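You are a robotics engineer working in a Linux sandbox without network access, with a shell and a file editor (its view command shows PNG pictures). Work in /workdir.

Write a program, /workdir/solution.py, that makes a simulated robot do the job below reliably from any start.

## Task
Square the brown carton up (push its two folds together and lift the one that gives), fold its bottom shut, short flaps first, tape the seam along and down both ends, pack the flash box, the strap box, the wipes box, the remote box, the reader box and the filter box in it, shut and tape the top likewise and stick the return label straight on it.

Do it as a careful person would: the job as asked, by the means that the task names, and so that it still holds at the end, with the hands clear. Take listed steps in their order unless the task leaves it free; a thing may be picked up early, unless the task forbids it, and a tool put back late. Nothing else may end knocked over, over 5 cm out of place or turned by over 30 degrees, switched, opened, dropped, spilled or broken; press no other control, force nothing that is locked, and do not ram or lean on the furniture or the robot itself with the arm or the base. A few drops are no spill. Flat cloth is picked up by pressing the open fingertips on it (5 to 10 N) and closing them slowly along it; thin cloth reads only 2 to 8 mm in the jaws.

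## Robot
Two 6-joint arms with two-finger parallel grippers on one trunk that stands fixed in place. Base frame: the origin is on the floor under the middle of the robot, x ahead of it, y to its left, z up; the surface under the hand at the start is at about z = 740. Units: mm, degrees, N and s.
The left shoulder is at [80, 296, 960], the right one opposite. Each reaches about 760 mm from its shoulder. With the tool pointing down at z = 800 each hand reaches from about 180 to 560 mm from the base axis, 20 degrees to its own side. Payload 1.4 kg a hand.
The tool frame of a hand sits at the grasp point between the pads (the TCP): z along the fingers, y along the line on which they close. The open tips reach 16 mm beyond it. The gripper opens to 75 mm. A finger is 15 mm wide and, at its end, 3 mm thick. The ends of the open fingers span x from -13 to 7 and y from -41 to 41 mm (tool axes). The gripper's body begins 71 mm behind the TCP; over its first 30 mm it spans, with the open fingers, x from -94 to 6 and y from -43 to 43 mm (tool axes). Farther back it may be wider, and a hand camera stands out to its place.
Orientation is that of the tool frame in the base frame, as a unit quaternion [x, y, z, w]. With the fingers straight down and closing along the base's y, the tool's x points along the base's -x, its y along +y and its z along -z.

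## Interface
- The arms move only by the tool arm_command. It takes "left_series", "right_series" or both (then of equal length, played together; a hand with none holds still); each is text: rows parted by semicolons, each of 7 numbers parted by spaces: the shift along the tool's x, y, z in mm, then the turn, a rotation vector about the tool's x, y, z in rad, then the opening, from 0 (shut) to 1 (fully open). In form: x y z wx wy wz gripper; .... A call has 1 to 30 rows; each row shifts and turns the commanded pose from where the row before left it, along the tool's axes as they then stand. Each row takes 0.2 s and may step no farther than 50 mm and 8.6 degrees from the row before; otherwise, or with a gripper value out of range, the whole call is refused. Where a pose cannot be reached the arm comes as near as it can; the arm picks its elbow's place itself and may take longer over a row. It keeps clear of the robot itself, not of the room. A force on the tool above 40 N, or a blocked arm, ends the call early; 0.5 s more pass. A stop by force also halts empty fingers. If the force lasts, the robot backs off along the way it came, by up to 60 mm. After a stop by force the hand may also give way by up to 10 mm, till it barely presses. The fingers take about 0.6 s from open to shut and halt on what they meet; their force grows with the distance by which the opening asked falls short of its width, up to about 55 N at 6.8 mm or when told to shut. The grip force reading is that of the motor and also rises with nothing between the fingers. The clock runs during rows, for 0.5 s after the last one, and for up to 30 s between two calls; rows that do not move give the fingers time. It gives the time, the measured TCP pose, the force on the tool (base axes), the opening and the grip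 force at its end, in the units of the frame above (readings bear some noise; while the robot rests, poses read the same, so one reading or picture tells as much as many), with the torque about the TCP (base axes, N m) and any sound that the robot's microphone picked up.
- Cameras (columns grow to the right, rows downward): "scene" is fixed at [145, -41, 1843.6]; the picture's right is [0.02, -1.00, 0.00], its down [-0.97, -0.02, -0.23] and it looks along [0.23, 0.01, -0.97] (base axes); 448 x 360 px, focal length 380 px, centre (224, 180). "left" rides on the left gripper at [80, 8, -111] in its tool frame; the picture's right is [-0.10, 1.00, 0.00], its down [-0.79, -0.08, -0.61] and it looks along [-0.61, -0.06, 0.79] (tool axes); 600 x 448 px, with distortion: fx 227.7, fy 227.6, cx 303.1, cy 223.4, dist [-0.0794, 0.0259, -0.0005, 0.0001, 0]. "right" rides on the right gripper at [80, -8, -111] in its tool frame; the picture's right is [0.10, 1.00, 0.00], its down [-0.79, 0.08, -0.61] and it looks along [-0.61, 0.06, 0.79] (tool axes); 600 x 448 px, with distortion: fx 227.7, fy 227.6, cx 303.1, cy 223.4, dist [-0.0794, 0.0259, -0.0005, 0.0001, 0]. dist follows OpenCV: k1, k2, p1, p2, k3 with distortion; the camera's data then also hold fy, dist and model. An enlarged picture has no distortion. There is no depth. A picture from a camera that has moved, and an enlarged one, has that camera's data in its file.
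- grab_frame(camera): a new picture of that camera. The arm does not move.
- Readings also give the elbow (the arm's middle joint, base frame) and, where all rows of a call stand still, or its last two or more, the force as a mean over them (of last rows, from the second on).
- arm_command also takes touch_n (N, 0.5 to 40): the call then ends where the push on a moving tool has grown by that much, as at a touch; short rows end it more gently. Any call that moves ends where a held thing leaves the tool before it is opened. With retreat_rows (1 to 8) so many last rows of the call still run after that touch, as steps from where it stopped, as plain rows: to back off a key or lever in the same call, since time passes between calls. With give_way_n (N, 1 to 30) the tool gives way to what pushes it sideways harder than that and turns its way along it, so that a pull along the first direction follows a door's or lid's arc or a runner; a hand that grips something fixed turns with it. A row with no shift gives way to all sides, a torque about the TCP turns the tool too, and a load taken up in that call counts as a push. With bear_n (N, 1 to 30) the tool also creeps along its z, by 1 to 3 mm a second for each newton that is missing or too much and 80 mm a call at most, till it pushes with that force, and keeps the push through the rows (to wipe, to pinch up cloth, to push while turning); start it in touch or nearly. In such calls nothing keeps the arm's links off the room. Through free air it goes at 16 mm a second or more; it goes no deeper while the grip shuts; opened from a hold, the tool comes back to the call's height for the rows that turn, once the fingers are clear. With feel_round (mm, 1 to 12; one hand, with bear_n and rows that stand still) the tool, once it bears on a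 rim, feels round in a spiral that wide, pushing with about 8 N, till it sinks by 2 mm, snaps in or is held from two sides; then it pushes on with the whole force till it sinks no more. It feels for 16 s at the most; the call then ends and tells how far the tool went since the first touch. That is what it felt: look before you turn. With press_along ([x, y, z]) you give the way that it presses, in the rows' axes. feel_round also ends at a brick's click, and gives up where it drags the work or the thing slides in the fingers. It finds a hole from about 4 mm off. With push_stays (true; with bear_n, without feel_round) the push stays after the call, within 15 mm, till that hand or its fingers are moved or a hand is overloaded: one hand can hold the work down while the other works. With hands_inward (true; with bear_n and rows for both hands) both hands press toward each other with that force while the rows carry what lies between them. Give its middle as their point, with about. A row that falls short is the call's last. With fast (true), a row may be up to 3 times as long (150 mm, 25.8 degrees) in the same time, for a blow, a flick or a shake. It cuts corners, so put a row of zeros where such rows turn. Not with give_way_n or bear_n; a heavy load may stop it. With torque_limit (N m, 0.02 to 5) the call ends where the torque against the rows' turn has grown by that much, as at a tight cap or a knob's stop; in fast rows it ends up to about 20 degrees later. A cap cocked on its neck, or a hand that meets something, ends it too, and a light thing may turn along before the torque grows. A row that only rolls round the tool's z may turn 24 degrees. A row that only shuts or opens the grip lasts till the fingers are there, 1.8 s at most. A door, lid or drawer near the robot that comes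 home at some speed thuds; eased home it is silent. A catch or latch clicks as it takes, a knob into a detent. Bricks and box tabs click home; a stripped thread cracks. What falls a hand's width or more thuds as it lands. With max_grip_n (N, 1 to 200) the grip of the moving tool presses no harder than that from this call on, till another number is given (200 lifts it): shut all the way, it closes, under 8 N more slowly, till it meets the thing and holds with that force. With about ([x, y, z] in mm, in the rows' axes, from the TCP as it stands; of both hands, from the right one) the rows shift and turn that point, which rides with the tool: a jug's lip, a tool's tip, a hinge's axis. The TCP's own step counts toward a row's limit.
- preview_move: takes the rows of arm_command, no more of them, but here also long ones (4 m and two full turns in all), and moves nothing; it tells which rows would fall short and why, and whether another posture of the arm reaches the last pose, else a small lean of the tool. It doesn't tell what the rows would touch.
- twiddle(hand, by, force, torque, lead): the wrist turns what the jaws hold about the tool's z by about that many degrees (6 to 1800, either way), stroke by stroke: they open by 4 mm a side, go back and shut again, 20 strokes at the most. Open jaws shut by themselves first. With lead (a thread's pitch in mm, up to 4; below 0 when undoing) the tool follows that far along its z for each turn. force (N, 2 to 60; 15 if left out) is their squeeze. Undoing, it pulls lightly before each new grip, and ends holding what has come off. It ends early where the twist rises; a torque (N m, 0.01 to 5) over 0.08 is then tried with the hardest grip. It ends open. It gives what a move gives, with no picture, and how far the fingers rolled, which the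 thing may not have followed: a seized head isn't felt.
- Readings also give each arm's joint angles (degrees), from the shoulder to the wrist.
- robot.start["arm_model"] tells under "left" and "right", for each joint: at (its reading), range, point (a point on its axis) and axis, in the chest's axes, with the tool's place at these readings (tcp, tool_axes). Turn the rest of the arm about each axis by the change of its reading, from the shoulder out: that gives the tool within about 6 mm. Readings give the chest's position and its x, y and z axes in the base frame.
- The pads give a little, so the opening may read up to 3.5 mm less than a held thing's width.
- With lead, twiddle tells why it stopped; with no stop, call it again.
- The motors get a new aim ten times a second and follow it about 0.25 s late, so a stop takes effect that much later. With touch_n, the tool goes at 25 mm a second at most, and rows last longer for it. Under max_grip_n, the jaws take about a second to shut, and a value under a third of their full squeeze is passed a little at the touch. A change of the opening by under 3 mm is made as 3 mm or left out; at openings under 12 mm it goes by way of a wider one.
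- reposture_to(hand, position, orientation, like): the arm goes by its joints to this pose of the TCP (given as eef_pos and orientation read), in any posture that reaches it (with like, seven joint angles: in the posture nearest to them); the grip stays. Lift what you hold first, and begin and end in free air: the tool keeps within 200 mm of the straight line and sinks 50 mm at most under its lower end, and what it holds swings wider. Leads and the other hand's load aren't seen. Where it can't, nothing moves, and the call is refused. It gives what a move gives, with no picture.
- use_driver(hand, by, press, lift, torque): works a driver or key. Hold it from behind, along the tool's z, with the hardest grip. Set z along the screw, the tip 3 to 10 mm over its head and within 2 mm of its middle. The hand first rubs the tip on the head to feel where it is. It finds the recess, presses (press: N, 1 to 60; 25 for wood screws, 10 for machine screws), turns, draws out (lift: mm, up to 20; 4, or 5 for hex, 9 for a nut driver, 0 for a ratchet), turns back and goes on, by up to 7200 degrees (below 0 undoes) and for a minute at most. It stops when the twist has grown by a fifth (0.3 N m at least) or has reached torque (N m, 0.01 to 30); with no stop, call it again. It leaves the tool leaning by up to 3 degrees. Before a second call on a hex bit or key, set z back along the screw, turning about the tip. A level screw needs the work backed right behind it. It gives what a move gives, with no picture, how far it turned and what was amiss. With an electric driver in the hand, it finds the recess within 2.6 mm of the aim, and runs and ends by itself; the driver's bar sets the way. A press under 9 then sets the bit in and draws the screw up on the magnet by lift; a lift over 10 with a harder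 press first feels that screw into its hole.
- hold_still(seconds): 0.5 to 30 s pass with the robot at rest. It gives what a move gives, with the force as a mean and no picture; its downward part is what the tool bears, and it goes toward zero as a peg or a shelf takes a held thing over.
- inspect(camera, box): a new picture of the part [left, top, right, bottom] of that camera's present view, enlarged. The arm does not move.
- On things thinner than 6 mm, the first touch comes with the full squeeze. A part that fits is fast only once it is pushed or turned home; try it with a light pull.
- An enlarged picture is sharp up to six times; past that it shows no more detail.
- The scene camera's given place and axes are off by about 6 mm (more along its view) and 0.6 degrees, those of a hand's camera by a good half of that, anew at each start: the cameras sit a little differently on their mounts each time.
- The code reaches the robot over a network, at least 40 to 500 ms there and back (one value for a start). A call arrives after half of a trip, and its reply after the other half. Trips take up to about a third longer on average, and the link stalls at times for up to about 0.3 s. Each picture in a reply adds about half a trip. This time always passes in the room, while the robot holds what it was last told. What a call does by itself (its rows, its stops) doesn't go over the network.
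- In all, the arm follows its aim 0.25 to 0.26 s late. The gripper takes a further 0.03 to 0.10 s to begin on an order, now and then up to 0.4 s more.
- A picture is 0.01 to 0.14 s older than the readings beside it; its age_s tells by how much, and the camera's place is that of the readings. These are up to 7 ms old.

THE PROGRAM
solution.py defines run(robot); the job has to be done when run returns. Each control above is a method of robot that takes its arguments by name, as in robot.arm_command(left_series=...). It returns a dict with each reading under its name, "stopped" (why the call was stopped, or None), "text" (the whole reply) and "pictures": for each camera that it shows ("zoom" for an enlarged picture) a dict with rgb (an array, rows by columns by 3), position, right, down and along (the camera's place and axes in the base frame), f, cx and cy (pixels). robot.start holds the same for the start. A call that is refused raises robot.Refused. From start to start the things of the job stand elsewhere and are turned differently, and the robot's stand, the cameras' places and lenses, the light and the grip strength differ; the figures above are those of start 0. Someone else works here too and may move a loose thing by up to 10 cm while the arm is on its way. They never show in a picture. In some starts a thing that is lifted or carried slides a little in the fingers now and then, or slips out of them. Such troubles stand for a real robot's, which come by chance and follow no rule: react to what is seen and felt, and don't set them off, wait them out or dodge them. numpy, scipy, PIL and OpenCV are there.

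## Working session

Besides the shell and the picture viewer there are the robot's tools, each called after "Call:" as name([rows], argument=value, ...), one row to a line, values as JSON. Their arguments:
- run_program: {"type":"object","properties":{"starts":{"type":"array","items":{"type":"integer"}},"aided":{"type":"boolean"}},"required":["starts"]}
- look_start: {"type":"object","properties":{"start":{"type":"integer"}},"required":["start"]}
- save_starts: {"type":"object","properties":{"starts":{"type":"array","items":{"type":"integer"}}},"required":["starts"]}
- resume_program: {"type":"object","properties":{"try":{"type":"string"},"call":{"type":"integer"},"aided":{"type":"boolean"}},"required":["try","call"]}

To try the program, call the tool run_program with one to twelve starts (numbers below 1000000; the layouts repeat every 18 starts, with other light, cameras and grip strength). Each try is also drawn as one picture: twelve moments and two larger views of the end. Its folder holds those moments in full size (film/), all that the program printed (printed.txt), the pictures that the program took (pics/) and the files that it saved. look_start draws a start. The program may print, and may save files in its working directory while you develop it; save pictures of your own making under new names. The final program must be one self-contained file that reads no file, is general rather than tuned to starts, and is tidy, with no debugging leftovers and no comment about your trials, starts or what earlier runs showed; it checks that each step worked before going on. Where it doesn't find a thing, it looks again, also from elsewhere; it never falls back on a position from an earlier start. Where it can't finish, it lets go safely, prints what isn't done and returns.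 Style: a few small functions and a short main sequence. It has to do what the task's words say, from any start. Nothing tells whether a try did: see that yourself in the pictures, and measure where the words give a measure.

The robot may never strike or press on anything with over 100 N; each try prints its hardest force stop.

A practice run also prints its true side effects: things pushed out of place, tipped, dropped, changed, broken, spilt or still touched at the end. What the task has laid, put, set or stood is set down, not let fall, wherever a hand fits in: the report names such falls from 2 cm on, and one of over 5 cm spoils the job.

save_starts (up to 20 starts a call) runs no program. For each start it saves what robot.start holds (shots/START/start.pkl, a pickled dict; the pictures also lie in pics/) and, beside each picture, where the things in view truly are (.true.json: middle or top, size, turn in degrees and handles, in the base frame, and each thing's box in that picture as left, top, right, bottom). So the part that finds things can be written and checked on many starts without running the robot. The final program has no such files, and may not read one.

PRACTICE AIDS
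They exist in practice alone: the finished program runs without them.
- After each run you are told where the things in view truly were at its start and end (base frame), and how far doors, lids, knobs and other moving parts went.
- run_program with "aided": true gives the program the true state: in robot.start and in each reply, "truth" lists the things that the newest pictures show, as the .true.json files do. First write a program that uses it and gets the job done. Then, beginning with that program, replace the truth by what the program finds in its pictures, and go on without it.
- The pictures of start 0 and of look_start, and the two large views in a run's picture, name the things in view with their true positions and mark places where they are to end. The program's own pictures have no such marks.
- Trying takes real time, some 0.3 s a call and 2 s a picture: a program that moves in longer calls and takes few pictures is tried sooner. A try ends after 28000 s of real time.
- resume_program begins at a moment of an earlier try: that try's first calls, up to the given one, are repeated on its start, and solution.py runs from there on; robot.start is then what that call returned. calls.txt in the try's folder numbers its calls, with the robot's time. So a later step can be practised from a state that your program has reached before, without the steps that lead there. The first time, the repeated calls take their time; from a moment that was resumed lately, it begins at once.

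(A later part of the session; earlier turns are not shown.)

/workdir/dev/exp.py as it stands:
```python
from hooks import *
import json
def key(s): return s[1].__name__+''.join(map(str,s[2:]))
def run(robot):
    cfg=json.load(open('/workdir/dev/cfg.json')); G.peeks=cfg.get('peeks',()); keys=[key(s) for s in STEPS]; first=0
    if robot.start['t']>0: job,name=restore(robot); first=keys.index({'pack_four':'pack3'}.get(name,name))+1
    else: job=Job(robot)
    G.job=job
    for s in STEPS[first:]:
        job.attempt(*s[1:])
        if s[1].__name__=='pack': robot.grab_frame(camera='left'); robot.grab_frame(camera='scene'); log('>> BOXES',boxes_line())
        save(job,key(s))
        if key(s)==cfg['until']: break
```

```bash
cd /workdir; cat src/7_plans.py src/8_planner.py
```

```text
# ---------------------------------------------------------------- plans
# A plan gives the phases of a step for the place of a thing. A phase holds the ways of one hand or both and their
# pace; the first one is where the hands hover. A plan's numbers with defaults may be varied to suit the arms' reach.

def both(step, ways):
    """A phase for both hands, from a function that gives the ways for a side."""
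    return dict(step=step, **{hand: ways(side) for hand, side in SIDE.items()})


SLIDE = 60  # how far the opened carton is shoved to the right, to make room for folding it over


def squaring(place, shear, left, right):
    """The left hand stops one fold, and the right one pushes the other against it, lifts it and folds it over."""
    def stop(y, z, push=0, down=0):
        return Way(flat.at(-10, 185 + y, TABLE + z), lean(44, left, flat.yaw), 0, flat.R @ (0, -push, -down))

    def poke(y, z, push=0, down=0, steeper=0):
        return Way(flat.at(-10, y - 185, TABLE + z), lean(steeper - 46, right, flat.yaw), 35,
                   flat.R @ (0, push, -down), vec(6, -17.5, 16.5))

    def fold(angle, push, down=0, slide=0):
        return poke(151 - slide - 150 * cos(angle), 3.5 + 150 * sin(angle), push, down, max(angle - 80, 0) / 2.5)

    inward, height = 150 - 150 * cos(shear), max(150 * sin(shear) - 8, 8.7)
    flat, clear = place.moved(0, -inward / 2), inward - (45 if shear else 15)
    arc = [at for at in ((2.5, 5, 0), (5, 9, 0), (8, 17, 0), (12, 17, 0), (18, 15, 0), (30, 9, 0), (45, 6, 0),
                         (60, 4, 1), (75, 3.5, 3), (90, 3, 7), (99, 1.5, 12)) if at[0] >= shear]
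    return (dict(left=[stop(8, 90)], right=[poke(clear, height + 80)]),
            dict(step=10, left=[stop(7, 12), stop(7, 0), stop(7, 0, 0, 4)],
                 right=[poke(clear, 12), poke(clear, 0), poke(clear, 0, 0, 3)]),
            dict(right=[poke(y, height) for y in (clear, inward - 7, inward - 2, inward + 4)]),
            dict(step=6, left=[stop(1, 0, push, 4) for _, push, _ in arc], right=[fold(*at) for at in arc]),
            dict(step=8, left=[stop(14, 8), stop(18, 30), stop(8, 30, 3), stop(8 - SLIDE, 30, 6), stop(8 - SLIDE, 30, 3)],
                 right=[*2 * [fold(99, 1.5, 12)], fold(99, 2, 6), fold(99, 2, 6, SLIDE), fold(100, 1.5, 12, SLIDE)]),
            dict(left=[stop(30 - SLIDE, 45), stop(175 - SLIDE, 190)]),
            dict(step=8, right=[fold(angle, 0, down, SLIDE) for angle, down in ((110, 11), (122, 8), (136, 6))]),
            dict(step=8, right=[fold(120, 0, 3, SLIDE), fold(105, 0, 1, SLIDE), fold(97, 0, 0, SLIDE).but(12 * Z),
                                fold(90, 0, 0, SLIDE).but(55 * Z)]))


def dragging(place, end, ahead):
    """Both hands press on the flat carton and drag it to end."""
    def press(step, *stops):
        def way(side, at, z, push=0, pull=0):
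            line = end.at(0, side * 120, 0) - place.at(0, side * 120, 0)
            return Way(at.at(0, side * 120, TABLE + z), lean(side * 15, ahead, at.yaw / 2), 0,
                       pull * line / max(norm(line), 20) - push * Z)

        return both(step, lambda side: [way(side, *stop) for stop in stops])

    return (press(15, (place, 90)), press(12, (place, 25)), press(6, (place, 7), (place, 7, 7)),
            press(8, *((place.toward(end, u), 7, 7, 2) for u in (.1, .4, .7, 1)), (end, 7), (end, 20)),
            press(15, (end, 90)))


Tipping = namedtuple('Tipping', 'along z far half after angle', defaults=[90])
CARRY = Tipping(0, 840, 100, 111.5, (0, 0, 0), 0)
SHIFT = Tipping(0, 820, 80, 76.5, (0, 0, 0), 0)
STAND_UP = Tipping(-10, 840, 137, 111.5, (-25, 0, -90))
FIRST_FLIP = Tipping(0, 866, 110, 76.5, (0, 0, 0))
SECOND_FLIP = Tipping(-20, 852, 73, 76.5, (0, 0, 0))


def tipping(kind, place, end, pitch):
    """Both hands hug the carton and turn its near side up, so that it comes to stand at end.

    kind tells the grip's place along the carton and its height, how far the far side lies beyond it, half the
    carton's width, and the carton's place after the turn as seen from the grip.
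    """
    def hug(step, *stops):
        return both(step, lambda side: [
            Way(at.at(0, side * (kind.half + out), z), at.R @ rot(Y, -angle) @ rot(X, -side * 27) @ DOWN, 0,
                -side * push * at.R @ Y, vec(-2, -4 * side, 14)) for at, z, angle, out, push in stops])

    start, end = place.moved(kind.along), end.moved(yaw=-kind.after[2]).moved(-kind.after[0])
    level, last = TABLE + kind.far - 2, pitch - kind.angle
    turn = [(start.toward(end, u)._replace(yaw=start.toward(end, min(2 * u, 1)).yaw),
             TABLE + 15 + (kind.z - TABLE) * cos(t) + kind.far * sin(t), pitch - t, 0, 9)
            for u, t in np.linspace((0, 0), (1, kind.angle), 7)]
    return (hug(15, (start, kind.z + 65, pitch, 40, 0)), hug(15, (start, kind.z, pitch, 22, 0)),
            hug(5, (start, kind.z, pitch, 0, 0), (start, kind.z, pitch, 0, 9)), hug(15, *turn),
            hug(4, (end, level, last, 0, 9), (end, level, last, 0, 0), (end, level, last, 25, 0)),
            hug(15, (end, level + 55, 0, 40, 0)))


def short_flaps(place, hinge, deepest, ahead):
    """Each hand folds the short flap on its side in to its deepest angle, and draws out again."""
    frame = place.moved(yaw=90)

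    def way(side, angle, off=0, out=62):
        along, normal = vec(0, -side * sin(angle), cos(angle)), vec(0, side * cos(angle), sin(angle))
        R = lean(0, np.interp(angle, (0, 60, 150), (ahead, ahead - 12, 3)), frame.yaw) @ DOWN
        R = R @ rot(X, -side * np.interp(angle, (0, 80, 150), (45, 30, 18))) @ DOWN @ rot(Z, 90 * side)
        return Way(frame.world(vec(0, side * 110, hinge) + out * along + (1.5 + off) * normal), R, 0,
                   frame.R @ normal * (-3 if angle > 5 and not off else 0))

    return (both(15, lambda side: [way(side, 0, 35, 110)]), both(15, lambda side: [way(side, 0, 22)]),
            both(10, lambda side: [way(side, min(angle, deepest[side])) for angle in range(0, 157, 12)]),
            both(10, lambda side: [way(side, min(angle, deepest[side]), 2) for angle in (125, 105, 85)]
                 + [way(side, 90, 120)]))


def swivelling(hand, place, end, z, ahead):
    """A hand pinches the long flap on its side and drags the carton to end."""
    def pinch(at, up, grip):
        return Way(at.at(0, SIDE[hand] * 76, z + up), lean(0, ahead, at.yaw), grip, ZERO, ZERO)

    return ({hand: [pinch(place, 60, 50)]}, {hand: [pinch(place, 0, 50)], 'step': 10},
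            {hand: [pinch(place, 0, 0)], 'max_grip_n': 200},
            {hand: [*(pinch(place.toward(end, k / 8), 3, 0) for k in range(9)), pinch(end, 0, 0)], 'step': 10, 'turn': 4},
            {hand: [pinch(end, 0, 50)]}, {hand: [pinch(end, 60, 50)]})


def flap_way(place, side, hinge, angle, along=-15, push=0, off=0, out=63):
    """A fingertip on a long flap that stands at an angle, out from its hinge and off its face."""
    normal = vec(0, side * cos(angle), sin(angle))
    point = vec(along, side * 74, hinge) + out * vec(0, -side * sin(angle), cos(angle)) + (1.5 + off) * normal
    return Way(place.world(point), lean(side * 55, 0, place.yaw + (30 if side > 0 else -5)), 0,
               -push * (place.R @ normal + cos(angle) * Z / 3), vec(-2, -3 * side, 16))


def flap_fold(place, side, hinge):
    """Ways that hover beside a long flap, come up to it and fold it shut."""
    return ([flap_way(place, side, hinge, 0, off=40, out=115)],
            [flap_way(place, side, hinge, 0, off=off, out=56) for off in (22, 2)],
            [flap_way(place, side, hinge, angle, np.interp(angle, (45, 80), (-15, -15 - 18 * side)), 5.5,
                      out=np.interp(angle, (15, 60), (56, 63))) for angle in (0, 8, 15, 22, 30, 45, 60, 75, 90)])


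def pin_way(place, top, along, across, push, up=0, drag=0):
    """The left fingertip on the shut flaps, leaning well to the left."""
    return Way(place.at(along, across, top + up), lean(59, 0, place.yaw + 22), 0, place.R @ (drag, 0, -push),
               vec(-2, -3, 16))


def pinning(place, hinge):
    """The left hand slides over the seam, to hold both shut flaps, and the right one leaves."""
    return (dict(step=5, left=[pin_way(place, hinge + 2, -40, *stop) for stop in ((11, 5), (-14, 3), (-14, 12))]),
            dict(right=[flap_way(place, -1, hinge, 90, 3, off=3), flap_way(place, -1, hinge, 90, 3, off=90, out=10)]))


def holding(place, hinge):
    """The left hand comes down on flaps that are shut already."""
    return tuple(dict(step=8, left=[pin_way(place, hinge + 2, -40, -14, *stop)]) for stop in ((0, 90), (0, 20), (12, 0)))


def flaps_at_once(place, hinge):
    """Each hand folds the long flap on its side, against the other one."""
    return (*(both(step, lambda side: flap_fold(place, side, hinge)[k]) for k, step in enumerate((15, 10, 8))),
            *pinning(place, hinge))


def flaps_in_turn(place, hinge):
    """The left hand holds the near short flap down on the boxes while the right long flap is folded, then its own."""
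    def press(along, z, *force):
        return Way(place.at(along, 28, hinge + z), lean(-4, 25, place.yaw), 0, place.R @ (force or ZERO))

    def hold(push, down):
        return flap_way(place, -1, hinge, 90, 15, out=58).but(force=place.R @ (0, push, -down))

    left, right = (flap_fold(place, side, hinge) for side in (1, -1))
    return (dict(left=[press(-58, 110)], right=right[0]),
            dict(left=[press(-58, 60)]),
            dict(step=8, left=[press(-58, 32), press(-52, 2, 0, 0, -3), press(-50, -17, 0, 0, -13)]),
            dict(step=10, right=right[1]),
            dict(step=8, left=10 * [press(-50, -17, 0, -4, -13)], right=right[2] + [hold(0, 15)]),
            dict(step=12, left=[press(-52, 7), press(-70, 120), left[0][0].but(25 * Z), *left[0], *left[1]]),
            dict(step=8, left=left[2], right=5 * [hold(4, 15)] + [hold(push, 12) for push in (3, 2, 1, 0)]),
            *pinning(place, hinge))


FROM_BEHIND = Grasp(vec(50, 0, 767), lean(0, 15) @ rot(Z, 180))  # leaves the camera over the gun's head, for taping


def from_front(ahead):
    return Grasp(vec(45, 0, 767), lean(0, ahead))


def from_above(box, ahead):
    return Grasp(vec(0, 0, 744 + max(box_size(box)[2] - 4, 22)), lean(0, ahead))


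def picking(hand, thing, grasp, place):
    """Hovers over a thing, goes down, grips it and lifts it."""
    def ways(grip, *stops):
        return [Way(place.world(grasp.p + (-back, 0, up)), place.R @ grasp.R, grip, ZERO, ZERO) for back, up in stops]

    wide, back = np.clip(thing.freight.width + 24, 60, 75), 45 * grasp.R[0, 2]
    return ({hand: ways(wide, (back, 80))}, {hand: ways(wide, (0, 35), (0, 0)), 'step': 12},
            {hand: ways(0, (0, 0)), 'max_grip_n': thing.freight.squeeze},
            {hand: ways(0, (0, 30), (back, 90)), 'step': 12})


def stroke(place, top, grasp):
    """Rolls tape up the far end, along the seam and down the near end, and cuts it; the left hand holds the carton."""
    def gun(along, up, steep, push=0, down=0):
        axes = place.R @ rot(Y, steep) @ rot(X, 90)
        return grasp.way(ROLLER, place.at(along, 0, top + up), axes, 0, place.R @ (push, 0, -down))

    def pin(*numbers, **more):
        return pin_way(place, top, *numbers, **more)

    return (dict(left=[pin(-40, -14, 12)], right=[gun(150, 55, 62)]), dict(right=[gun(150, 0, 70), gun(140, -41, 82)]),
            dict(step=4, left=[pin(-40, -14, 12), *2 * [pin(-40, -14, 12, drag=5)], *5 * [pin(-40, -14, 12)]],
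                 right=[gun(127, -41, 82), gun(121.5, -41, 82, -9), gun(121.5, -8, 82, -9), gun(124, 16, 80),
                        gun(100, 18, 76), gun(100, 11.5, 76, 0, 7), gun(60, 11.5, 68, 0, 7), gun(30, 11.5, 58, 0, 7)]),
            dict(step=10, left=[pin(-40, -14, 0, 12), pin(-20, 50, 0, 12), pin(-20, 50, 12)]),
            dict(step=4, left=5 * [pin(-20, 50, 12)] + 2 * [pin(-20, 50, 20, drag=-5)],
                 right=[gun(-40, 11.5, 50, 0, 7), gun(-100, 11.5, 42, 0, 7), gun(-104, 14, 42), gun(-126, 14, 40),
                        gun(-126, -14, 38), gun(-121.5, -14, 38, 9), gun(-121.5, -50, 38, 9)]),
            dict(turn=1.5, right=[gun(-121.5, -50, 52, 9)]),
            dict(step=5, left=[pin(-20, 50, 12)], right=[gun(-140, -45, 52)]),
            dict(left=[pin(-20, 50, 0, 5), pin(-20, 110, 0, 70)], right=[gun(-150, -30, 52), gun(-150, 50, 50)]))


# a box's place in the carton, the floor under it, and how far the hand leans ahead to take it, to set it and aside
Berth = namedtuple('Berth', 'along across floor take ahead aside')
BERTHS = [Berth(55, 28, 748, 28, 32, 17), Berth(55, -27, 748, 28, 32, 17), Berth(50, -36, 780, 12, 24, 13),
          Berth(50, 42, 788, 12, 24, 13), Berth(48, 31, 748, 20, 26, 17), Berth(48, -29, 748, 20, 26, 17)]


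def box_drop(box, berth, place, grasp):
    """Lowers a box between the flaps to its berth, and leaves it there."""
    def ways(grip):
        return [Way(place.at(along - back, berth.across * share, z),
                    lean(-np.sign(berth.across) * berth.aside * share, max(ahead, (z - 845) / 5), place.yaw), grip,
                    ZERO, ZERO)
                for back, share, z in ((3, 0, 985), (3, 0, 865), (3, .3, 835), (0, 1, max(level + 12, 812)), (0, 1, level))]

    length, width, height = box_size(box)
    taken, up = atan2(grasp.R[0, 2], -grasp.R[2, 2]), grasp.p[2] - 744
    ahead = np.clip(berth.ahead, taken - 8, taken + 14)
    along = berth.along + grasp.p[0] - (up - height / 2) * sin(ahead - taken)
    level = berth.floor + up + 6 + length / 4 * abs(sin(ahead - taken))
    return (dict(left=ways(0)[:1]), dict(step=10, left=ways(0)[1:]), dict(left=ways(width + 8)[-1:]),
            dict(left=ways(width + 8)[-2::-1]))


def label_axes(yaw, pitch):
    """The tool pointing along yaw and down by pitch, with one finger above the other."""
    return rot(Z, yaw) @ rot(Y, pitch) @ np.column_stack([-Y, -Z, X])


def label_pick(feeder, pitch=25, aside=0):
    """Slips the jaws over the label's free end, grips it and peels it off the feeder."""
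    def way(back, up, grip):
        return Way(feeder.at(-57 - back, 0, 820 + up), label_axes(feeder.yaw + aside, pitch), grip, ZERO, ZERO)

    return (dict(right=[way(35, 80, 34)]), dict(step=10, right=[way(35, 10, 34), way(0, 0, 34)]),
            dict(right=[way(0, 0, 0)], max_grip_n=200), dict(step=8, right=[way(25, 25, 0), way(25, 60, 0), way(10, 140, 0)]))


LABEL_GRASP = Grasp(ZERO, label_axes(0, 0))


def label_spot(place):
    return place.moved(0, -31)


def label_stick(place, grasp=LABEL_GRASP):
    """The right hand lays the label down from its far end on, and the left one holds it and presses it on."""
    def lay(along, up, grip=0):
        return grasp.way(17 * X, spot.at(along, 0, top + up), spot.R @ rot(Y, 28), grip)

    def dab(along, across, up, push=0):
        return Way(spot.at(along, across, top + up), lean(40, 10, place.yaw), 0, -push * Z, vec(-2, -3, 16))

    spot, top = label_spot(place), UPRIGHT + 53
    dabs = [dab(along, across, *stop) for along in (44, 15, -15, -44) for across in (-20, 20)
            for stop in ((12, 0), (2, 0), (0, 8), (12, 0))]
    return (dict(right=[lay(-28, 120)], left=[dab(35, 130, 100)]), dict(step=10, right=[lay(-28, 80)]),
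            dict(step=3, right=[lay(-28, 62), lay(-35, 45), lay(-43, 25), lay(-47, 6)]),
            dict(step=8, left=[dab(32, 0, 50), dab(32, 0, 2), dab(32, 0, 0, 8)]), dict(right=[lay(-47, 8, 11)]),
            dict(step=4, right=[lay(-75, 15, 11), lay(-83, 50, 11)]),
            dict(step=8, left=[dab(32, 0, 12), *dabs, dab(-44, 40, 70)]))


# ---------------------------------------------------------------- carrying plans out

def ease(lacks, usual, spreads):
    """The cost and the numbers that leave the least lacks and stray little from the usual ones."""
    if not len(usual):
        return 0, []
    found = least_squares(lambda u: np.r_[lacks(usual + u * spreads), u], np.zeros(len(usual)), max_nfev=40, ftol=.001)
    return found.cost, list(usual + found.x * spreads)


def usual_numbers(plan):
    return plan.__defaults__ or ()


class Planner(Bench):
    """Suits plans to the arms' reach and to the room on the table, and carries them out."""

    def strain(self, phases, thing):
        """By how much each way of a plan for a thing falls short of the joints' limits and of room."""
        tracks, lacks, covers = {hand: [] for hand in HANDS if hand in phases[0]}, [], []
        for phase, (hand, ways) in itertools.product(phases, tracks.items()):
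            ways += phase.get(hand) or ways[-1:] * max(len(phase.get(other, ())) for other in HANDS)
        for hand, ways in tracks.items():
            arm = self.arms[hand]
            q = arm.solve(ways)
            covers += balls(q, arm.base, 0)
            lacks += [9 - slack(q - arm.offsets).ravel(),
                      .4 * (8 - self.clearance(hand, q, ways[0].grip, (thing.name, *HANDS)))]
        if len(tracks) > 1:
            lacks += [.4 * (10 - ball_gaps(*covers)[:, :7].min(-1))]
        return np.maximum(np.concatenate(lacks), 0)

    def crowding(self, thing, place):
        """By how much a thing at a place would overhang the table or come too near others."""
        grid = vec(*itertools.product(np.linspace(0, 1, 5), np.linspace(0, 1, 5), (0, 1)))
        points = place.world(np.vstack([low + grid * (vec(*high) - low) for low, high in thing.solids]))
        points[:, 2] = np.maximum(points[:, 2], TABLE + 5)
        gaps = [min(block.distance(points).min() for block in blocks) for name, blocks in self.blocks.items()
                if name not in (thing.name, 'table')]
        return np.maximum(np.r_[.4 * (10 - self.inset(points).min()), .6 * (25 - vec(*gaps))], 0)

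    def suit(self, thing, plan, place):
        """How badly a plan suits a place at best, and the plan's numbers for that."""
        usual = usual_numbers(plan)
        cost, numbers = ease(lambda x: self.strain(plan(place, *x), thing), usual, np.full(len(usual), 10))
        return cost, numbers

    def station(self, thing, guesses, *plans):
        """A place for a thing, near one of the guesses, where there is room for it and for all these plans."""
        def lacks(x):
            place, numbers = Place(*x[:3]), iter(x[3:])
            strains = [self.strain(plan(place, *itertools.islice(numbers, len(usual_numbers(plan)))), thing)
                       for plan in plans]
            return np.concatenate([*strains, self.crowding(thing, place)])

        usual = [number for plan in plans for number in usual_numbers(plan)]
        starts = sorted(([*guess, *usual] for guess in guesses), key=lambda x: norm(lacks(x)))[:4]
        return Place(*min(ease(lacks, x, (60, 60, *np.full(len(x) - 2, 10))) for x in starts)[1][:3])

    def do(self, *phases):
        for phase in phases:
            if self.move(**phase):
                raise Failed('a hand was stopped')

    def steer(self, hand, ways, axes=(1, 1, 1), within=1):
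        """Goes through ways in free air and makes up, along these axes, for what friction holds the arm back."""
        bias = ZERO
        for way in ways:
            for _ in range(4):
                self.do({hand: [way.but(bias)]})
                miss = (way.p - self.arms[hand].point(way.at)) * axes
                if norm(miss) < within:
                    break
                bias = bias + miss

    def hover(self, phase):
        for hand in HANDS:
            if hand in phase:
                self.travel(hand, *phase[hand])

    def withdraw(self, *hands):
        for hand in hands or HANDS:
            self.rest(hand, 1)

    def approach(self, forms, plan, free=HANDS):
        """Does the first two phases of a plan, anew whenever the thing has moved meanwhile. Gives the other phases."""
        thing, place = forms[0], self.find(*forms, free=free)
        for _ in range(5):
            cost, numbers = self.suit(thing, plan, place)
            hover = plan(place, *numbers)[0]
            hands = [hand for hand in HANDS if hand in hover]
            self.hover(hover)
            before, place = place, self.find(*forms, near=hands, free=free)
            hover, down, *rest = plan(place, *numbers)
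            if place.apart(before) > 25 and self.suit(thing, plan, place)[0] > cost + 15:
                break
            if place.apart(before) < 25 and all(norm(self.arms[hand].aim.tcp - hover[hand][0].tcp) < 30 for hand in hands):
                self.do(hover)
                if not self.move(**down, touch_n=14) and self.stays(thing.name, hands):
                    return rest
                self.do(hover)
                place = self.find(*forms, near=hands, free=free)
        raise Failed(f'the {thing.name} cannot be reached')

    def take(self, hand, forms, plan, free=HANDS):
        """Picks a thing up, and notes how it sits in the jaws."""
        arm = self.arms[hand]
        shut, up = self.approach(forms, plan, free)
        way, (p, R) = arm.aim, arm.pose()
        self.do(shut)
        thing = min(forms, key=lambda form: abs(arm.width - form.freight.width))
        if abs(arm.width - thing.freight.width) > 5:
            raise Failed(f'the {thing.name} is not in the jaws')
        place = self.places[thing.name]
        self.forget(thing.name)
        arm.carry(thing, Grasp(place.local(p) * (1, 0, 1), place.R.T @ way.R @ rot(Y, rotvec(way.R.T @ R)[1])))
        self.do(up)

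    def holds(self, hand):
        arm = self.arms[hand]
        return bool(arm.held) and abs(arm.width - arm.held.freight.width) < 6

    def check_grasp(self, hand, near=()):
        """Looks whether the held thing has slid in the jaws, and notes how it sits now."""
        def model(*slide):
            return posed(solid(arm.held.shape), *arm.grasp.slid(*slide).pose(*arm.pose()))

        arm = self.arms[hand]
        views = [self.view(around(points_of(model(0, 0, 0)), 30), camera) for camera in ('scene', *(near or [hand]))]
        if not self.holds(hand):
            raise Failed(f'the {arm.held.name} has slipped out of the jaws')
        arm.carry(arm.held, arm.grasp.slid(*fit(views, model, ZERO, (4, 4, 3), 3, 3)))

    def lay(self, hand, place):
        """Sets the held thing down."""
        arm = self.arms[hand]
        thing = arm.held
        self.travel(hand, picking(hand, thing, arm.grasp, place)[0][hand][0].but(grip=0))
        self.check_grasp(hand)
        hover, down, _, _ = picking(hand, thing, arm.grasp, place)
        way = down[hand][-1].but(grip=0)
        self.do({hand: [way.but(30 * Z), way.but(3 * Z)], 'step': 10})
        arm.carry()
        self.do({hand: [way]}, {hand: down[hand][-1:]}, {hand: down[hand][::-1] + hover[hand]})
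        self.note(thing, place)

    def recover(self):
        """Eases off, lifts the hands clear, sets down what they carry and draws them back."""
        for hand, arm in self.arms.items():
            if arm.held and not self.holds(hand):
                self.note(arm.held, Place(*arm.point()[:2], self.places[arm.held.name].yaw))
                arm.carry()
            way = Way(*arm.pose(), 0 if arm.held else max(arm.width + 10, arm.aim.grip), ZERO, ZERO)
            if arm.aim.force.any() or self.clearance(hand, arm.joints(), arm.width) < 15:
                self.go(hand, way)
                self.go(hand, way.but(25 * (Z - way.R[:, 2])), way.but(110 * Z - 25 * way.R[:, 2]))
        for hand, arm in self.arms.items():
            if arm.held and arm.held.solids:
                self.lay(hand, self.places[arm.held.name])
        self.withdraw()
```

```bash
cd /workdir; time tools/feas 2>&1 | tail -25 | cut -c1-220
```

```text
0 t908 cpu15 turn_gun 306,-439,-100; square 417,-63,0; shut_bottom 301,-58,-92 !x:7,links; tape_bottom 441,-30,-22; shift 408,-20,23
1 t905 cpu17 turn_gun 256,-301,-81; square 409,42,1; shut_bottom 279,91,-86 !x:6,links; tape_bottom 437,73,-20; shift 402,34,24
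2 t917 cpu16 turn_gun 333,-393,-101; square 418,-19,0; shut_bottom 316,-22,-91 !x:7,links; tape_bottom 444,-6,-22; shift 404,-8,24
3 t919 cpu19 turn_gun 340,-434,61; square 533,88,11; tape_bottom 451,56,-20; shift 447,53,15
4 t918 cpu16 turn_gun 315,-384,-81; square 450,-46,-0; tape_bottom 450,-4,-22; shift 443,-4,16
5 t938 cpu17 turn_gun 274,-384,-100; square 372,-5,3; shut_bottom 326,-3,-90 !x:9,links; tape_bottom 421,34,-13; shift 404,-2,24
6 t920 cpu16 turn_gun 420,-460,-119; square 415,-93,-3; shut_bottom 335,-1,-90 !x:10,links; tape_bottom 450,-32,-22; shift 409,-21,23
7 t905 cpu17 turn_gun 342,-458,64; square 420,87,-5; tape_bottom 449,47,-21; shift 401,47,24
8 t921 cpu16 turn_gun 285,-319,-80; square 417,35,0; tape_bottom 450,23,-22; shift 403,23,24
9 t923 cpu17 turn_gun 400,-572,66; square 532,-23,9; tape_bottom 494,-2,-21; shift 483,-4,9
10 t894 cpu14 turn_gun 410,-421,68; square 432,133,19; stand_up 308,1,-90 !lj:0,j2; shut_bottom 308,1,-90 !x:6,links; tape_bottom 445,61,-20; shift 400,66,23
11 t923 cpu18 turn_gun 480,-398,77; square 462,131,2; tape_bottom 452,67,-19; shift 449,66,14
12 t912 cpu16 turn_gun 376,-558,65; square 417,-13,0; tape_bottom 450,0,-22; shift 404,0,24
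13 t905 cpu15 turn_gun 268,-316,-80; square 417,49,0; shut_bottom 302,63,-87 !x:7,links; tape_bottom 450,28,-22; shift 403,27,24
14 t928 cpu15 turn_gun 449,-545,69; square 461,-13,0; tape_bottom 457,1,-22; shift 452,0,15
15 t907 cpu16 turn_gun 504,-322,-80; square 411,39,1; shut_bottom 282,90,-86 !x:6,links; tape_bottom 450,23,-22; shift 403,22,24
16 t917 cpu18 turn_gun 332,-574,69; square 464,-19,7; tape_bottom 450,-4,-22; shift 417,-4,22
17 t895 cpu16 turn_gun 553,-215,-79; square 418,83,0; shut_bottom 299,58,-88 !x:6,links; tape_bottom 449,44,-22; shift 402,44,24
real	2m30.159s
user	4m46.916s
sys	0m6.761s
```

Call:
run_program(starts=[9,2], aided=true)

```text
start 9: the program ran to its end; ended at 732 s after 409 calls; force stops 1, the hardest at 40 N; side effects: none; picture: runs/111_start9/film.png
truly, at the start (base frame, mm): brown carton middle [542.0, 69.0, 742.0], turned -105.0 degrees; flash box middle [675.0, 360.0, 764.0], turned -88.0 degrees; brown carton inside top [499.0, 81.0, 818.0], turned -105.0 degrees; strap box middle [678.0, 270.0, 760.0], turned -88.0 degrees; wipes box middle [470.0, 352.0, 758.0], turned -88.0 degrees; remote box middle [465.0, 262.0, 757.0], turned -88.0 degrees; reader box middle [568.0, 266.0, 755.0], turned -88.0 degrees; filter box middle [570.0, 356.0, 754.0], turned -88.0 degrees; return label middle [607.0, -470.0, 815.0], turned -84.0 degrees; brown carton back bottom flap middle [418.0, -53.0, 751.0], turned to 0.0 degrees (shut 90.0, open 0.0); brown carton right bottom flap middle [412.0, -87.0, 744.0], turned to -0.0 degrees (shut 90.0, open 0.0); brown carton back wall middle [503.0, -76.0, 751.0], turned to 178.0 degrees (shut 90.0, open 0.0); brown carton front bottom flap middle [457.0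, 92.0, 742.0], turned to 0.0 degrees (shut 90.0, open 0.0); brown carton left bottom flap middle [469.0, 125.0, 748.0], turned to 0.0 degrees (shut 90.0, open 0.0); brown carton back top flap middle [589.0, -99.0, 751.0], turned to 0.0 degrees (shut 90.0, open 0.0); brown carton left wall middle [551.0, 103.0, 748.0], turned to 2.0 degrees (shut 90.0, open 0.0)
truly, at the end (base frame, mm): brown carton middle [459.0, -53.0, 866.0], turned -27.0 degrees; flash box middle [675.0, 360.0, 764.0], turned -88.0 degrees; brown carton inside top [494.0, 16.0, 911.0], turned -27.0 degrees; strap box middle [678.0, 270.0, 760.0], turned -88.0 degrees; wipes box middle [470.0, 352.0, 758.0], turned -88.0 degrees; remote box middle [465.0, 262.0, 757.0], turned -88.0 degrees; reader box middle [568.0, 266.0, 755.0], turned -88.0 degrees; filter box middle [570.0, 356.0, 754.0], turned -88.0 degrees; return label middle [607.0, -470.0, 815.0], turned -84.0 degrees; red tape gun middle [407.0, -466.0, 769.0], turned 57.0 degrees
truly, parts that move: brown carton back bottom flap turns from 90 (shut) to 0 (open) degrees: 0 at the start, -2 to 1.3 on the way, 1.3 at the end; brown carton right bottom flap turns from 90 (shut) to 0 (open) degrees: -0 at the start, -0 to 141.6 on the way, 85.2 at the end; brown carton back wall turns from 90 (shut) to 0 (open) degrees: 178 at the start, 45 to 178 on the way, 91.6 at the end; brown carton front bottom flap turns from 90 (shut) to 0 (open) degrees: 0 at the start, 0 to 1.3 on the way, 1.2 at the end; brown carton left bottom flap turns from 90 (shut) to 0 (open) degrees: 0 at the start, 0 to 142.4 on the way, 85.5 at the end; brown carton back top flap turns from 90 (shut) to 0 (open) degrees: 0 at the start, 0 to 1.3 on the way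, 1.3 at the end; brown carton left wall turns from 90 (shut) to 0 (open) degrees: 2 at the start, 2 to 112.1 on the way, 88.4 at the end; brown carton left top flap turns from 90 (shut) to 0 (open) degrees: 0 at the start, 0 to 0 on the way, 0 at the end

start 2: the program ran to its end; ended at 800 s after 424 calls; force stops 0; side effects: none; picture: runs/111_start2/film.png
truly, at the start (base frame, mm): brown carton middle [422.0, 66.0, 742.0], turned -112.0 degrees; flash box middle [509.0, 360.0, 764.0], turned -89.0 degrees; brown carton inside top [381.0, 83.0, 818.0], turned -112.0 degrees; strap box middle [511.0, 270.0, 760.0], turned -89.0 degrees; wipes box middle [304.0, 357.0, 758.0], turned -89.0 degrees; remote box middle [298.0, 266.0, 757.0], turned -89.0 degrees; reader box middle [401.0, 268.0, 755.0], turned -89.0 degrees; filter box middle [404.0, 358.0, 754.0], turned -89.0 degrees; return label middle [491.0, -486.0, 815.0], turned -99.0 degrees; brown carton back bottom flap middle [283.0, -39.0, 751.0], turned to 0.0 degrees (shut 90.0, open 0.0); brown carton back wall middle [365.0, -73.0, 751.0], turned to 178.0 degrees (shut 90.0, open 0.0); brown carton front bottom flap middle [340.0, 100.0, 742.0], turned to 0.0 degrees (shut 90.0, open 0.0); brown carton left bottom flap middle [357.0, 131.0, 748.0], turned to 0.0 degrees (shut 90.0, open 0.0); loan tray middle [405.0, 314.0, 746.0], turned -89.0 degrees; brown carton left wall middle [435.0, 98.0, 748.0], turned to 2.0 degrees (shut 90.0, open 0.0); brown carton back top flap middle [447.0, -106.0, 751.0], turned to 0.0 degrees (shut 90.0, open 0.0)
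truly, at the end (base frame, mm): brown carton middle [384.0, 75.0, 866.0], turned -40.0 degrees; flash box middle [523.0, 398.0, 764.0], turned -93.0 degrees; brown carton inside top [433.0, 134.0, 911.0], turned -40.0 degrees; strap box middle [517.0, 310.0, 760.0], turned -93.0 degrees; wipes box middle [319.0, 408.0, 758.0], turned -93.0 degrees; remote box middle [307.0, 319.0, 757.0], turned -93.0 degrees; reader box middle [409.0, 314.0, 755.0], turned -93.0 degrees; filter box middle [418.0, 404.0, 754.0], turned -93.0 degrees; return label middle [491.0, -486.0, 815.0], turned -99.0 degrees; red tape gun middle [309.0, -476.0, 769.0], turned 61.0 degrees; brown carton left wall middle [349.0, 203.0, 866.0], turned to 87.4 degrees (shut 90.0, open 0.0); loan tray middle [416.0, 360.0, 746.0], turned -93.0 degrees; brown carton left bottom flap middle [377.0, 178.0, 913.0], turned to 90.0 degrees (shut 90.0, open 0.0); brown carton left top flap middle [349.0, 203.0, 781.0], turned to 1.1 degrees (shut 90.0, open 0.0); label feeder middle [517.0, -490.0, 777.0], turned -99.0 degrees; brown carton back bottom flap middle [467.0, 166.0, 939.0], turned to 53.3 degrees (shut 90.0, open 0.0)
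truly, parts that move: brown carton back bottom flap turns from 90 (shut) to 0 (open) degrees: 0 at the start, 0 to 90.7 on the way, 53.3 at the end; brown carton back wall turns from 90 (shut) to 0 (open) degrees: 178 at the start, 45 to 178 on the way, 92.6 at the end; brown carton front bottom flap turns from 90 (shut) to 0 (open) degrees: 0 at the start, 0 to 1.4 on the way, 1.4 at the end; brown carton left bottom flap turns from 90 (shut) to 0 (open) degrees: 0 at the start, 0 to 146.3 on the way, 90 at the end; brown carton left wall turns from 90 (shut) to 0 (open) degrees: 2 at the start, 2 to 108.1 on the way, 87.4 at the end; brown carton back top flap turns from 90 (shut) to 0 (open) degrees: 0 at the start, -0.3 to 19.9 on the way, 7.8 at the end; brown carton front top flap turns from 90 (shut) to 0 (open) degrees: 0 at the start, -19.4 to 0.7 on the way, -6.4 at the end; brown carton left top flap turns from 90 (shut) to 0 (open) degrees: 0 at the start, 0 to 2.9 on the way, 1.1 at the end
```

```bash
cd /workdir; tools/sm 111 | cut -c1-260; cat tools/ll
```

```text
== 111_start2 last: shut_bottom call 245 t=449.3 cpu 34 wall 458 | 0.96 rej 8
 after shut_bottom: FAIL do:1423 < shut_long_flaps:1665 < seal:1673 < tape_bottom:1765 a hand was stopped
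 after shut_bottom: LIMIT tape_bottom/seal right -14 [21.3 67.9 6.3 46.6 -54.8 -30.4]
 after shut_bottom: FAIL do:1423 < seal:1679 < tape_bottom:1765 a hand was stopped
 after shut_bottom: LIMIT recover right -12 [21.2 67.9 8.5 46.3 -54.7 -30.5]
 after shut_bottom: LIMIT recover right -37 [18.6 74.7 -17.3 77.9 -55.2 -33.4]
 after shut_bottom: LIMIT recover/lay/travel right -29 [18. 72.7 -8.8 77.7 -54.8 -32.4]
 after shut_bottom: LIMIT tape_bottom/seal/shut_long_flaps left -65 [-2.2 81.1 -24.5 153.3 48.4 34.3]
 after shut_bottom: FAIL do:1423 < shut_long_flaps:1665 < seal:1673 < tape_bottom:1765 a hand was stopped
== 111_start9 last: shut_bottom call 243 t=442.8 cpu 33 wall 463 | 0.99 rej 5
 after shut_bottom: FAIL do:1423 < shut_long_flaps:1665 < seal:1673 < tape_bottom:1765 a hand was stopped
 after shut_bottom: FAIL do:1423 < shut_long_flaps:1665 < seal:1673 < tape_bottom:1765 a hand was stopped
 after shut_bottom: FAIL do:1423 < shut_long_flaps:1665 < seal:1673 < tape_bottom:1765 a hand was stopped
 after shut_bottom: #402 t=717.0 tape_bottom/seal/shut_long_flaps l p[528.4 89.7 922.5] e[-0. -0. -0.] F[-0.6 0.6 -0.2] w0.0 stopped in row 17 (right hand): the force on the tool passed its 
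 after shut_bottom: #402 t=717.0 tape_bottom/seal/shut_long_flaps r p[435.7 -55.7 890.4] e[0. 0. 0.] F[0.3 -0.1 -1. ] w0.0 stopped in row 17 (right hand): the force on the tool passed its li
 after shut_bottom: FAIL do:1423 < shut_long_flaps:1665 < seal:1673 < tape_bottom:1765 a hand was stopped
 after shut_bottom: EXC do:1423 < do:126 < shut_long_flaps:1665 < seal:1673 < tape_bottom:1765 < attempt:1793 sol.Failed: a hand was stopped
#!/bin/bash
# ll [start] [from-pattern] [lines]: log of the newest run
sed 's/  */ /g; s/\[ /[/g; s/ \]/]/g; s/\. / /g; s/\.\]/]/g; s/ q\[[^]]*\]/'"${Q:+&}"'/' $(/workdir/tools/last $1)/log.txt | sed -n "/${2:-.}/,\$p" | grep -vE "${V:-travel}" | cut -c1-${W:-170} | head -${3:-60}
```

```bash
cd /workdir; W=230 tools/ll 9 "=== shut_bottom" 60
```

```text
=== shut_bottom call 243 t=442.8 cpu 33 wall 463
@244 seal/shut_long_flaps/find carton [420.4 -27.8 -89.6] in[428 -23 909] -89.0
@245 shut_long_flaps/swivel/find carton [420.4 -27.3 -89.6] in[428 -23 909] -89.0
@246 swivel/approach/find carton [420.4 -27.3 -89.6] in[428 -23 909] -89.0
@250 swivel/approach/find carton [419.4 -27.3 -88.1] lbf=86 lw=88 rbf=86 in[428 -23 909] -89.0
#251 t=455.6 shut_long_flaps/swivel/approach l p[497.4 -39.5 1022.5] e[1.6 -0.1 -5.7] F[2.8 -0.4 1.6] w50.4 
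#252 t=458.7 shut_long_flaps/swivel/approach l p[497.6 -37.5 964] e[1.8 1.9 -4.2] F[2.1 -1.2 1.1] w50.4 
#256 t=462.3 seal/shut_long_flaps/swivel l p[496.2 -38.9 964.3] e[0.3 0.5 -3.9] F[0.6 -0.2 -0.4] w2.6 
#257 t=468.3 seal/shut_long_flaps/swivel l p[518.3 60.9 962.9] e[1 0.5 -5.3] F[-1.4 0.8 -0.6] w2.6 
#258 t=469.6 seal/shut_long_flaps/swivel l p[518.2 59.9 964.1] e[0.9 -0.4 -4.1] F[0.3 0.3 0.8] w50.4 
#259 t=471.4 seal/shut_long_flaps/swivel l p[520.1 59.9 1021.9] e[2.8 -0.5 -6.3] F[0.1 0.1 -0.3] w50.4 
@259 seal/shut_long_flaps/swivel carton [475.8 -5 -21.5] 
@262 shut_long_flaps/swivel/find carton [474.3 -8.5 -22.5] lbf=86 lw=87 rbf=86 in[479 -4 911] -22.0
@263 shut_long_flaps/approach/find carton [473.8 -8.5 -22.5] in[479 -4 911] -22.0
@269 shut_long_flaps/approach/find carton [470.8 -5.5 -23.3] lbf=86 lw=87 rbf=86 in[479 -4 911] -22.0
#270 t=489.6 seal/shut_long_flaps/approach l p[504.4 107.6 1029.6] e[1.8 1.1 -2.4] F[-1 -0.3 0.2] w0.0 
#270 t=489.6 seal/shut_long_flaps/approach r p[410.5 -105.2 1031.5] e[-0.9 0.4 -0.5] F[-0.4 -1.1 1.2] w0.0 
#271 t=493.6 seal/shut_long_flaps/approach l p[492.2 74.6 969.9] e[4.6 3 -3.1] F[1.6 1.1 1.1] w0.0 
#271 t=493.6 seal/shut_long_flaps/approach r p[423.5 -71.7 972.6] e[-2.9 -1 -0.4] F[-0.9 -1.6 -0.7] w0.0 
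#276 t=500.8 tape_bottom/seal/shut_long_flaps l p[515 70.2 920.1] e[70.2 52.5 1.6] F[4.4 14.9 9.2] w0.0 
#276 t=500.8 tape_bottom/seal/shut_long_flaps r p[431.1 -58 861.1] e[-38.1 -41.2 -57.4] F[-7.3 -12.3 5.7] w0.0 
FAIL do:1423 < shut_long_flaps:1665 < seal:1673 < tape_bottom:1765 a hand was stopped
>> lbf=86 lw=87 rbf=86 in[486 6 911] -29.0
#278 t=503.1 recover l p[534.3 84.6 921.6] e[19 13.1 4.3] F[-0.8 1.6 0.9] w9.9 
#279 t=505.9 recover l p[510.1 90.6 1039.3] e[3.6 1.7 -3.7] F[-1.8 0.4 -0.6] w9.9 
#280 t=507.4 recover r p[448.1 -39.8 869.5] e[2.2 -0.3 1.1] F[0.1 -0.8 0] w9.9 
#281 t=510.2 recover r p[437.5 -55 990] e[-0.2 0.3 -5.9] F[-0.2 -0.1 -1.2] w9.9 
@286 seal/shut_long_flaps/find carton [509.6 71.3 -24] in[513 75 911] -24.0
@287 shut_long_flaps/swivel/find carton [509.6 71.3 -24] in[513 75 911] -24.0
@288 swivel/approach/find carton [509.6 71.3 -24] in[513 75 911] -24.0
@292 swivel/approach/find carton [507.6 72.8 -24] lbf=86 lw=88 rbf=85 in[513 75 911] -24.0
#293 t=529.6 shut_long_flaps/swivel/approach l p[552.3 137.2 1025.9] e[1.5 0.4 -0.5] F[0.5 -0.2 0.4] w50.2 
#294 t=532.8 shut_long_flaps/swivel/approach l p[552.7 137 967.3] e[1.9 0.3 0.9] F[-1 -0.3 0.7] w50.2 
#298 t=536.3 seal/shut_long_flaps/swivel l p[551.9 138 963.7] e[1.1 1.3 -2.7] F[0.9 0.5 -0.1] w2.6 
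#299 t=540.7 seal/shut_long_flaps/swivel l p[518.9 64 965.7] e[2.7 3.2 -0.7] F[0.8 -0.2 0.4] w2.6 
#300 t=542.0 seal/shut_long_flaps/swivel l p[518.7 62.7 965.6] e[2.5 1.9 -0.8] F[0.6 0.5 -0.1] w50.2 
#301 t=543.8 seal/shut_long_flaps/swivel l p[519.1 62.5 1025.7] e[2.9 1.7 -0.7] F[-0.2 0.9 -0.5] w50.2 
@301 seal/shut_long_flaps/swivel carton [475.8 -5 -21.5] 
@304 shut_long_flaps/swivel/find carton [478.3 -3 -21.5] lbf=86 lw=88 rbf=85 in[482 1 911] -21.0
@305 shut_long_flaps/approach/find carton [478.3 -2.5 -21.5] in[482 1 911] -21.0
@311 shut_long_flaps/approach/find carton [473.8 -0.5 -21.5] lbf=86 lw=88 rbf=85 in[482 1 911] -21.0
#312 t=561.8 seal/shut_long_flaps/approach l p[504.6 113.4 1026.8] e[2.3 0.9 -5.2] F[1.5 -0.5 0.5] w0.0 
#312 t=561.8 seal/shut_long_flaps/approach r p[417.6 -102.2 1029.8] e[0.2 0.2 -2.2] F[1.7 -0.1 0.6] w0.0 
#313 t=565.9 seal/shut_long_flaps/approach l p[492 79.6 970.7] e[3.7 2.5 -2.3] F[0.7 0.9 0] w0.0 
#313 t=565.9 seal/shut_long_flaps/approach r p[428.6 -69.6 972] e[-2.7 -2.5 -1] F[1.3 -0.4 0.4] w0.0 
#318 t=573.1 tape_bottom/seal/shut_long_flaps l p[518.1 76 920.1] e[71 54.1 1.6] F[5.3 13.6 9.2] w0.0 
#318 t=573.1 tape_bottom/seal/shut_long_flaps r p[438.4 -55.3 861.3] e[-34.1 -43.5 -57.2] F[-6.1 -11.2 6.5] w0.0 
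FAIL do:1423 < shut_long_flaps:1665 < seal:1673 < tape_bottom:1765 a hand was stopped
>> lbf=86 lw=88 rbf=85 in[490 10 911] -28.0
#320 t=575.4 recover l p[536.6 91 920] e[18.2 13.7 2.8] F[2.1 3.3 1.1] w9.9 
#321 t=578.1 recover l p[511.8 96.5 1037.1] e[3 2.1 -5.7] F[-1.1 0.1 -0.5] w9.9 
#322 t=579.7 recover r p[452.8 -32.4 873.1] e[0.2 1.8 1.4] F[0.7 0.3 -0.6] w9.9 
#323 t=582.4 recover r p[442.9 -49.3 994.1] e[-1.8 1.1 -4.9] F[-1.9 -0.4 -0.8] w9.9 
@328 seal/shut_long_flaps/find carton [514.2 82 -23] lw=88 in[518 86 911] -23.0
@329 shut_long_flaps/swivel/find carton [514.2 82 -23] lw=88 in[518 86 911] -23.0
@330 swivel/approach/find carton [514.2 82 -23] lw=88 in[518 86 911] -23.0
@334 swivel/approach/find carton [512.2 83 -22.5] lbf=86 lw=88 rbf=85 in[518 86 911] -23.0
#335 t=601.8 shut_long_flaps/swivel/approach l p[556.6 149.3 1025.3] e[3 1.3 -1.1] F[0 -0.4 0.5] w49.7 
#336 t=605.0 shut_long_flaps/swivel/approach l p[556.5 149.3 967.3] e[2.9 1.3 0.9] F[0.1 -0.6 0.5] w49.7 
#340 t=608.5 seal/shut_long_flaps/swivel l p[555.9 148.6 967.1] e[2.2 0.5 0.7] F[-0.4 -0.4 0.4] w2.6 
```

```bash
cd /workdir; cat dev/hooks.py | head -120
```

```text
"""development aids: logs, saved pictures, truth"""
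import pickle,sys,glob,os,time,traceback,numpy as np,cv2
import sol
from sol import *
np.set_printoptions(precision=1,suppress=True,linewidth=250)
class G: n=0; t=0; truth={}; f=None; rig=None; cpu=0; t0=time.time(); peeks=()
def log(*a):
    if G.f is None: G.f=open('log.txt','w')
    print(' '.join(str(x) for x in a).replace('[ ','[').replace('  ',' ').replace('  ',' '),file=G.f,flush=True)
class Spy:
    def __init__(s,robot): s.robot=robot; s.start=robot.start; s.Refused=robot.Refused; s.note(robot.start)
    def note(s,r):
        G.t=r.get('t',G.t); G.last=r
        for t in r.get('truth',[]): G.truth[t['name']]=dict(t,n=G.n)
    def __getattr__(s,name):
        def f(**k):
            G.n+=1; r=getattr(s.robot,name)(**k); s.note(r); return r
        return f
def where():
    return '/'.join([f.name for f in traceback.extract_stack() if f.filename.endswith(('sol.py','exp.py')) and f.name not in('run','play','move','go','picture','view','note','looks','<listcomp>','attempt','<lambda>','do')][-3:])
def state(rig,arms,extra=''):
    r=G.last; more={k:v for k,v in r.items() if not k.startswith(('left','right','chest','stop')) and k not in('t','text','pictures','truth')}
    more.update({k:v for k,v in r.items() if 'out of reach' in k})
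    for a in arms:
        at=a.aim.at if a.aim.at.any() else TIP; p=a.point(at)
        log(f'#{G.n} t={G.t} {where()} {a.hand[0]} p{p} e{p-a.aim.tcp-a.aim.R@at} F{a.force} w{a.width} q{a.q.round().astype(int)}',(r.get('stopped') or '')[:70],more or '',extra); more=''
_play=Rig.play
def play(s,rows,options):
    for a in rows:
        q=a.solve([w for w,_ in rows[a]])-a.offsets; m=slack(q).min(-1)
        if m.min()<0: log('LIMIT',where(),a.hand,round(m.min()),q[m.argmin()])
    r=_play(s,rows,options); state(s,rows); return r
Rig.play=play
_pic=Rig.picture
def picture(s,points,camera):
    r=_pic(s,points,camera); G.rgb=r[0]
    if 'finger_shots' in where(): dump(s,View(r[1],np.zeros(r[0].shape[:2],'uint8'),*r[2:]),camera)
    return r
Rig.picture=picture
def dump(s,v,camera):
    pickle.dump(dict(png=cv2.imencode('.png',G.rgb)[1],kinds=cv2.imencode('.png',v.kinds)[1],lens=tuple(v.lens),raw=tuple(v.given),scale=v.scale,cam=camera,where=where(),truth=dict(G.truth),n=G.n,wood=s.wood.get(camera),
        arms={h:dict(q=a.q,joints=a.joints(),width=a.width,reading=a.reading,held=a.load.balls,force=a.force) for h,a in s.arms.items()}),open(f'p{G.n:04d}_{camera}.pkl','wb'))
_view=Rig.view
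def view_(s,points,camera='scene'):
    v=_view(s,points,camera); dump(s,v,camera); return v
Rig.view=view_
def load(f):
    d=pickle.load(open(f,'rb')); d['rgb']=cv2.imdecode(d.pop('png'),1); d['lens']=Lens(*d['lens']); d['raw']=Lens(*d['raw'])
    if 'kinds' in d: d['v']=View(d['lens'],cv2.imdecode(d['kinds'],0),d['raw'],d.get('scale',(1100 if d['cam']=='scene' else 250)/d['lens'].f))
    return d
TRUE={'tray':('loan tray',90),'carton':('brown carton',90),'tape gun':('red tape gun',0),'label feeder':('return label',90)}
def true_place(name):
    k,off=TRUE.get(name,(name,90)); t=G.truth.get(k)
    return t and Place(*(t['handles'][0] if 'gun' in k else t['centre'])[:2],t['yaw']+off).moved(0,-75*(name=='carton'))
_note=Bench.note
def note(s,thing,place):
    t=true_place(thing.name); d=None if t is None else vec(place.x-t.x,place.y-t.y,wrap(place.yaw-t.yaw,180))
    log(f'@{G.n} {where()} {thing.name}',vec(*place),'' if d is None else f'off{d}'); return _note(s,thing,place)
Bench.note=note
_solve=Calibration.solve
def solve(s):
    t=time.process_time(); r=_solve(s); x=s.errors
    log('CAL %.2f'%r,len(s.sightings),len(s.misses(x)),x[:6],x[6:12],x[12:15],x[18:21],x[21:27],x[27:30],x[33:36],'cpu %.0f'%(time.process_time()-t)); return r
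Calibration.solve=solve
def save(job,name):
    job.wait(); r=job.robot; job.robot=None
    pickle.dump(dict(job=job,n=G.n,truth=G.truth,name=name,key=keyof(G.last)),open(f's_{name}.pk','wb')); job.robot=r; log(f'=== {name} call {G.n} t={G.t} cpu {time.process_time():.0f} wall {time.time()-G.t0:.0f}')
def keyof(r): return vec(r['t'],*r['left_eef_pos'],*r['right_eef_pos'])
def restore(robot):
    best=None
    for f in sorted(glob.glob('/workdir/runs/*/s_*.pk'),reverse=True):
        try: d=pickle.load(open(f,'rb'))
        except Exception: continue
        miss=norm(np.r_[d['job'].left.reading[0],d['job'].right.reading[0]]-keyof(robot.start)[1:])+(abs(d['key'][0]-robot.start['t']) if 'key' in d else .3)
        if best is None or miss<best[0]: best=miss,d,f
        if miss<.6: break
    miss,d,f=best; log('RESTORED',f,'miss %.1f'%miss); job=d['job']; job.robot=robot; G.n=d['n']; G.truth=d['truth']
    if 'key' not in d and d['name'] in('prepare','turn_gun'): job.note(FLAT,job.places['carton'].moved(0,-75))
    for a in job.arms.values():
        a.read(robot.start)
        if not hasattr(a,'held'): a.carry()
        if not hasattr(a,'unsure'): a.unsure=True
    job.heard=''
    return job,d['name']
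def shots(run,start=None,cam='*'):
    fs=glob.glob(f'/workdir/runs/{run:03d}_start{"*" if start is None else start}/p[0-9]*_{cam}.pkl')
    return sorted((load(f) for f in fs),key=lambda d:d['n'])
def montage(ims,cols=4,h=300,out='m',names=None):
    ims=[cv2.resize(i,(int(i.shape[1]*h/i.shape[0]),h),interpolation=cv2.INTER_AREA if i.shape[0]>h else cv2.INTER_CUBIC) for i in ims]; w=max(i.shape[1] for i in ims)
    m=np.zeros((h*((len(ims)+cols-1)//cols),w*min(cols,len(ims)),3),'uint8')
    for k,i in enumerate(ims):
        m[k//cols*h:k//cols*h+h,k%cols*w:k%cols*w+i.shape[1]]=i
        if names: cv2.putText(m,str(names[k]),(k%cols*w+2,k//cols*h+12),0,.4,(0,255,255))
    cv2.imwrite(f'/workdir/pics/{out}.png',m[...,::-1])
PAL=np.array([(255,0,255),(220,200,160),(140,90,50),(255,140,0),(0,130,130),(255,0,0),(0,200,0),(0,0,255),(255,255,0),(128,128,128),(0,0,0),(255,255,255),(150,210,210)],'uint8')
def start(n): return pickle.load(open(f'/workdir/shots/{n}/start.pkl','rb'))
def draw(rgb,lens,shape,k=2):
    im=cv2.resize(rgb,None,fx=k,fy=k,interpolation=cv2.INTER_CUBIC)
    for p,_ in shape: cv2.polylines(im,[cv2.convexHull((lens.project(p)*16*k-8).astype(np.int32))],True,(0,255,255),1,cv2.LINE_AA,4)
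    return im
def truth_line():
    T={k:v for k,v in G.truth.items() if v['n']>G.n-4}
    s=' '.join(''.join(w[0] for w in k.split()[2:])+'=%.0f'%v['now'] for k,v in sorted(T.items()) if 'now' in v and abs(v['now'])>2.5 and not k.endswith(('back wall','right wall')))
    c=T.get('brown carton'); i=T.get('brown carton inside')
    return s+(f" in{vec(*i['top'])} {i['yaw']}" if i else f" front{vec(*c['centre'])} {c['yaw']}" if c else '')
def note2(s,thing,place):
    if thing.name!='carton' or thing is FLAT: return note(s,thing,place)
    log(f'@{G.n} {where()} carton',vec(*place),truth_line() if 'find' in where() else ''); return _note(s,thing,place)
Bench.note=note2
_spot=Bench.spot
def spot(s,forms,views,starts,*a):
    r=_spot(s,forms,views,starts,*a)
    if starts and not r:
        p=search(views,forms[0].shape,starts); sh=placed(forms[0].shape,*p); log(f'?{G.n} {where()} {forms[0].name} rejected',vec(*p),['%.2f/%.2f'%(v.seen(sh),v.match(sh)) for v in views])
    return r
Bench.spot=spot

def peek(job,tag=''):
    job.robot.grab_frame(camera='scene'); log('>>',tag,truth_line())
def resumed(run,st,name):
```

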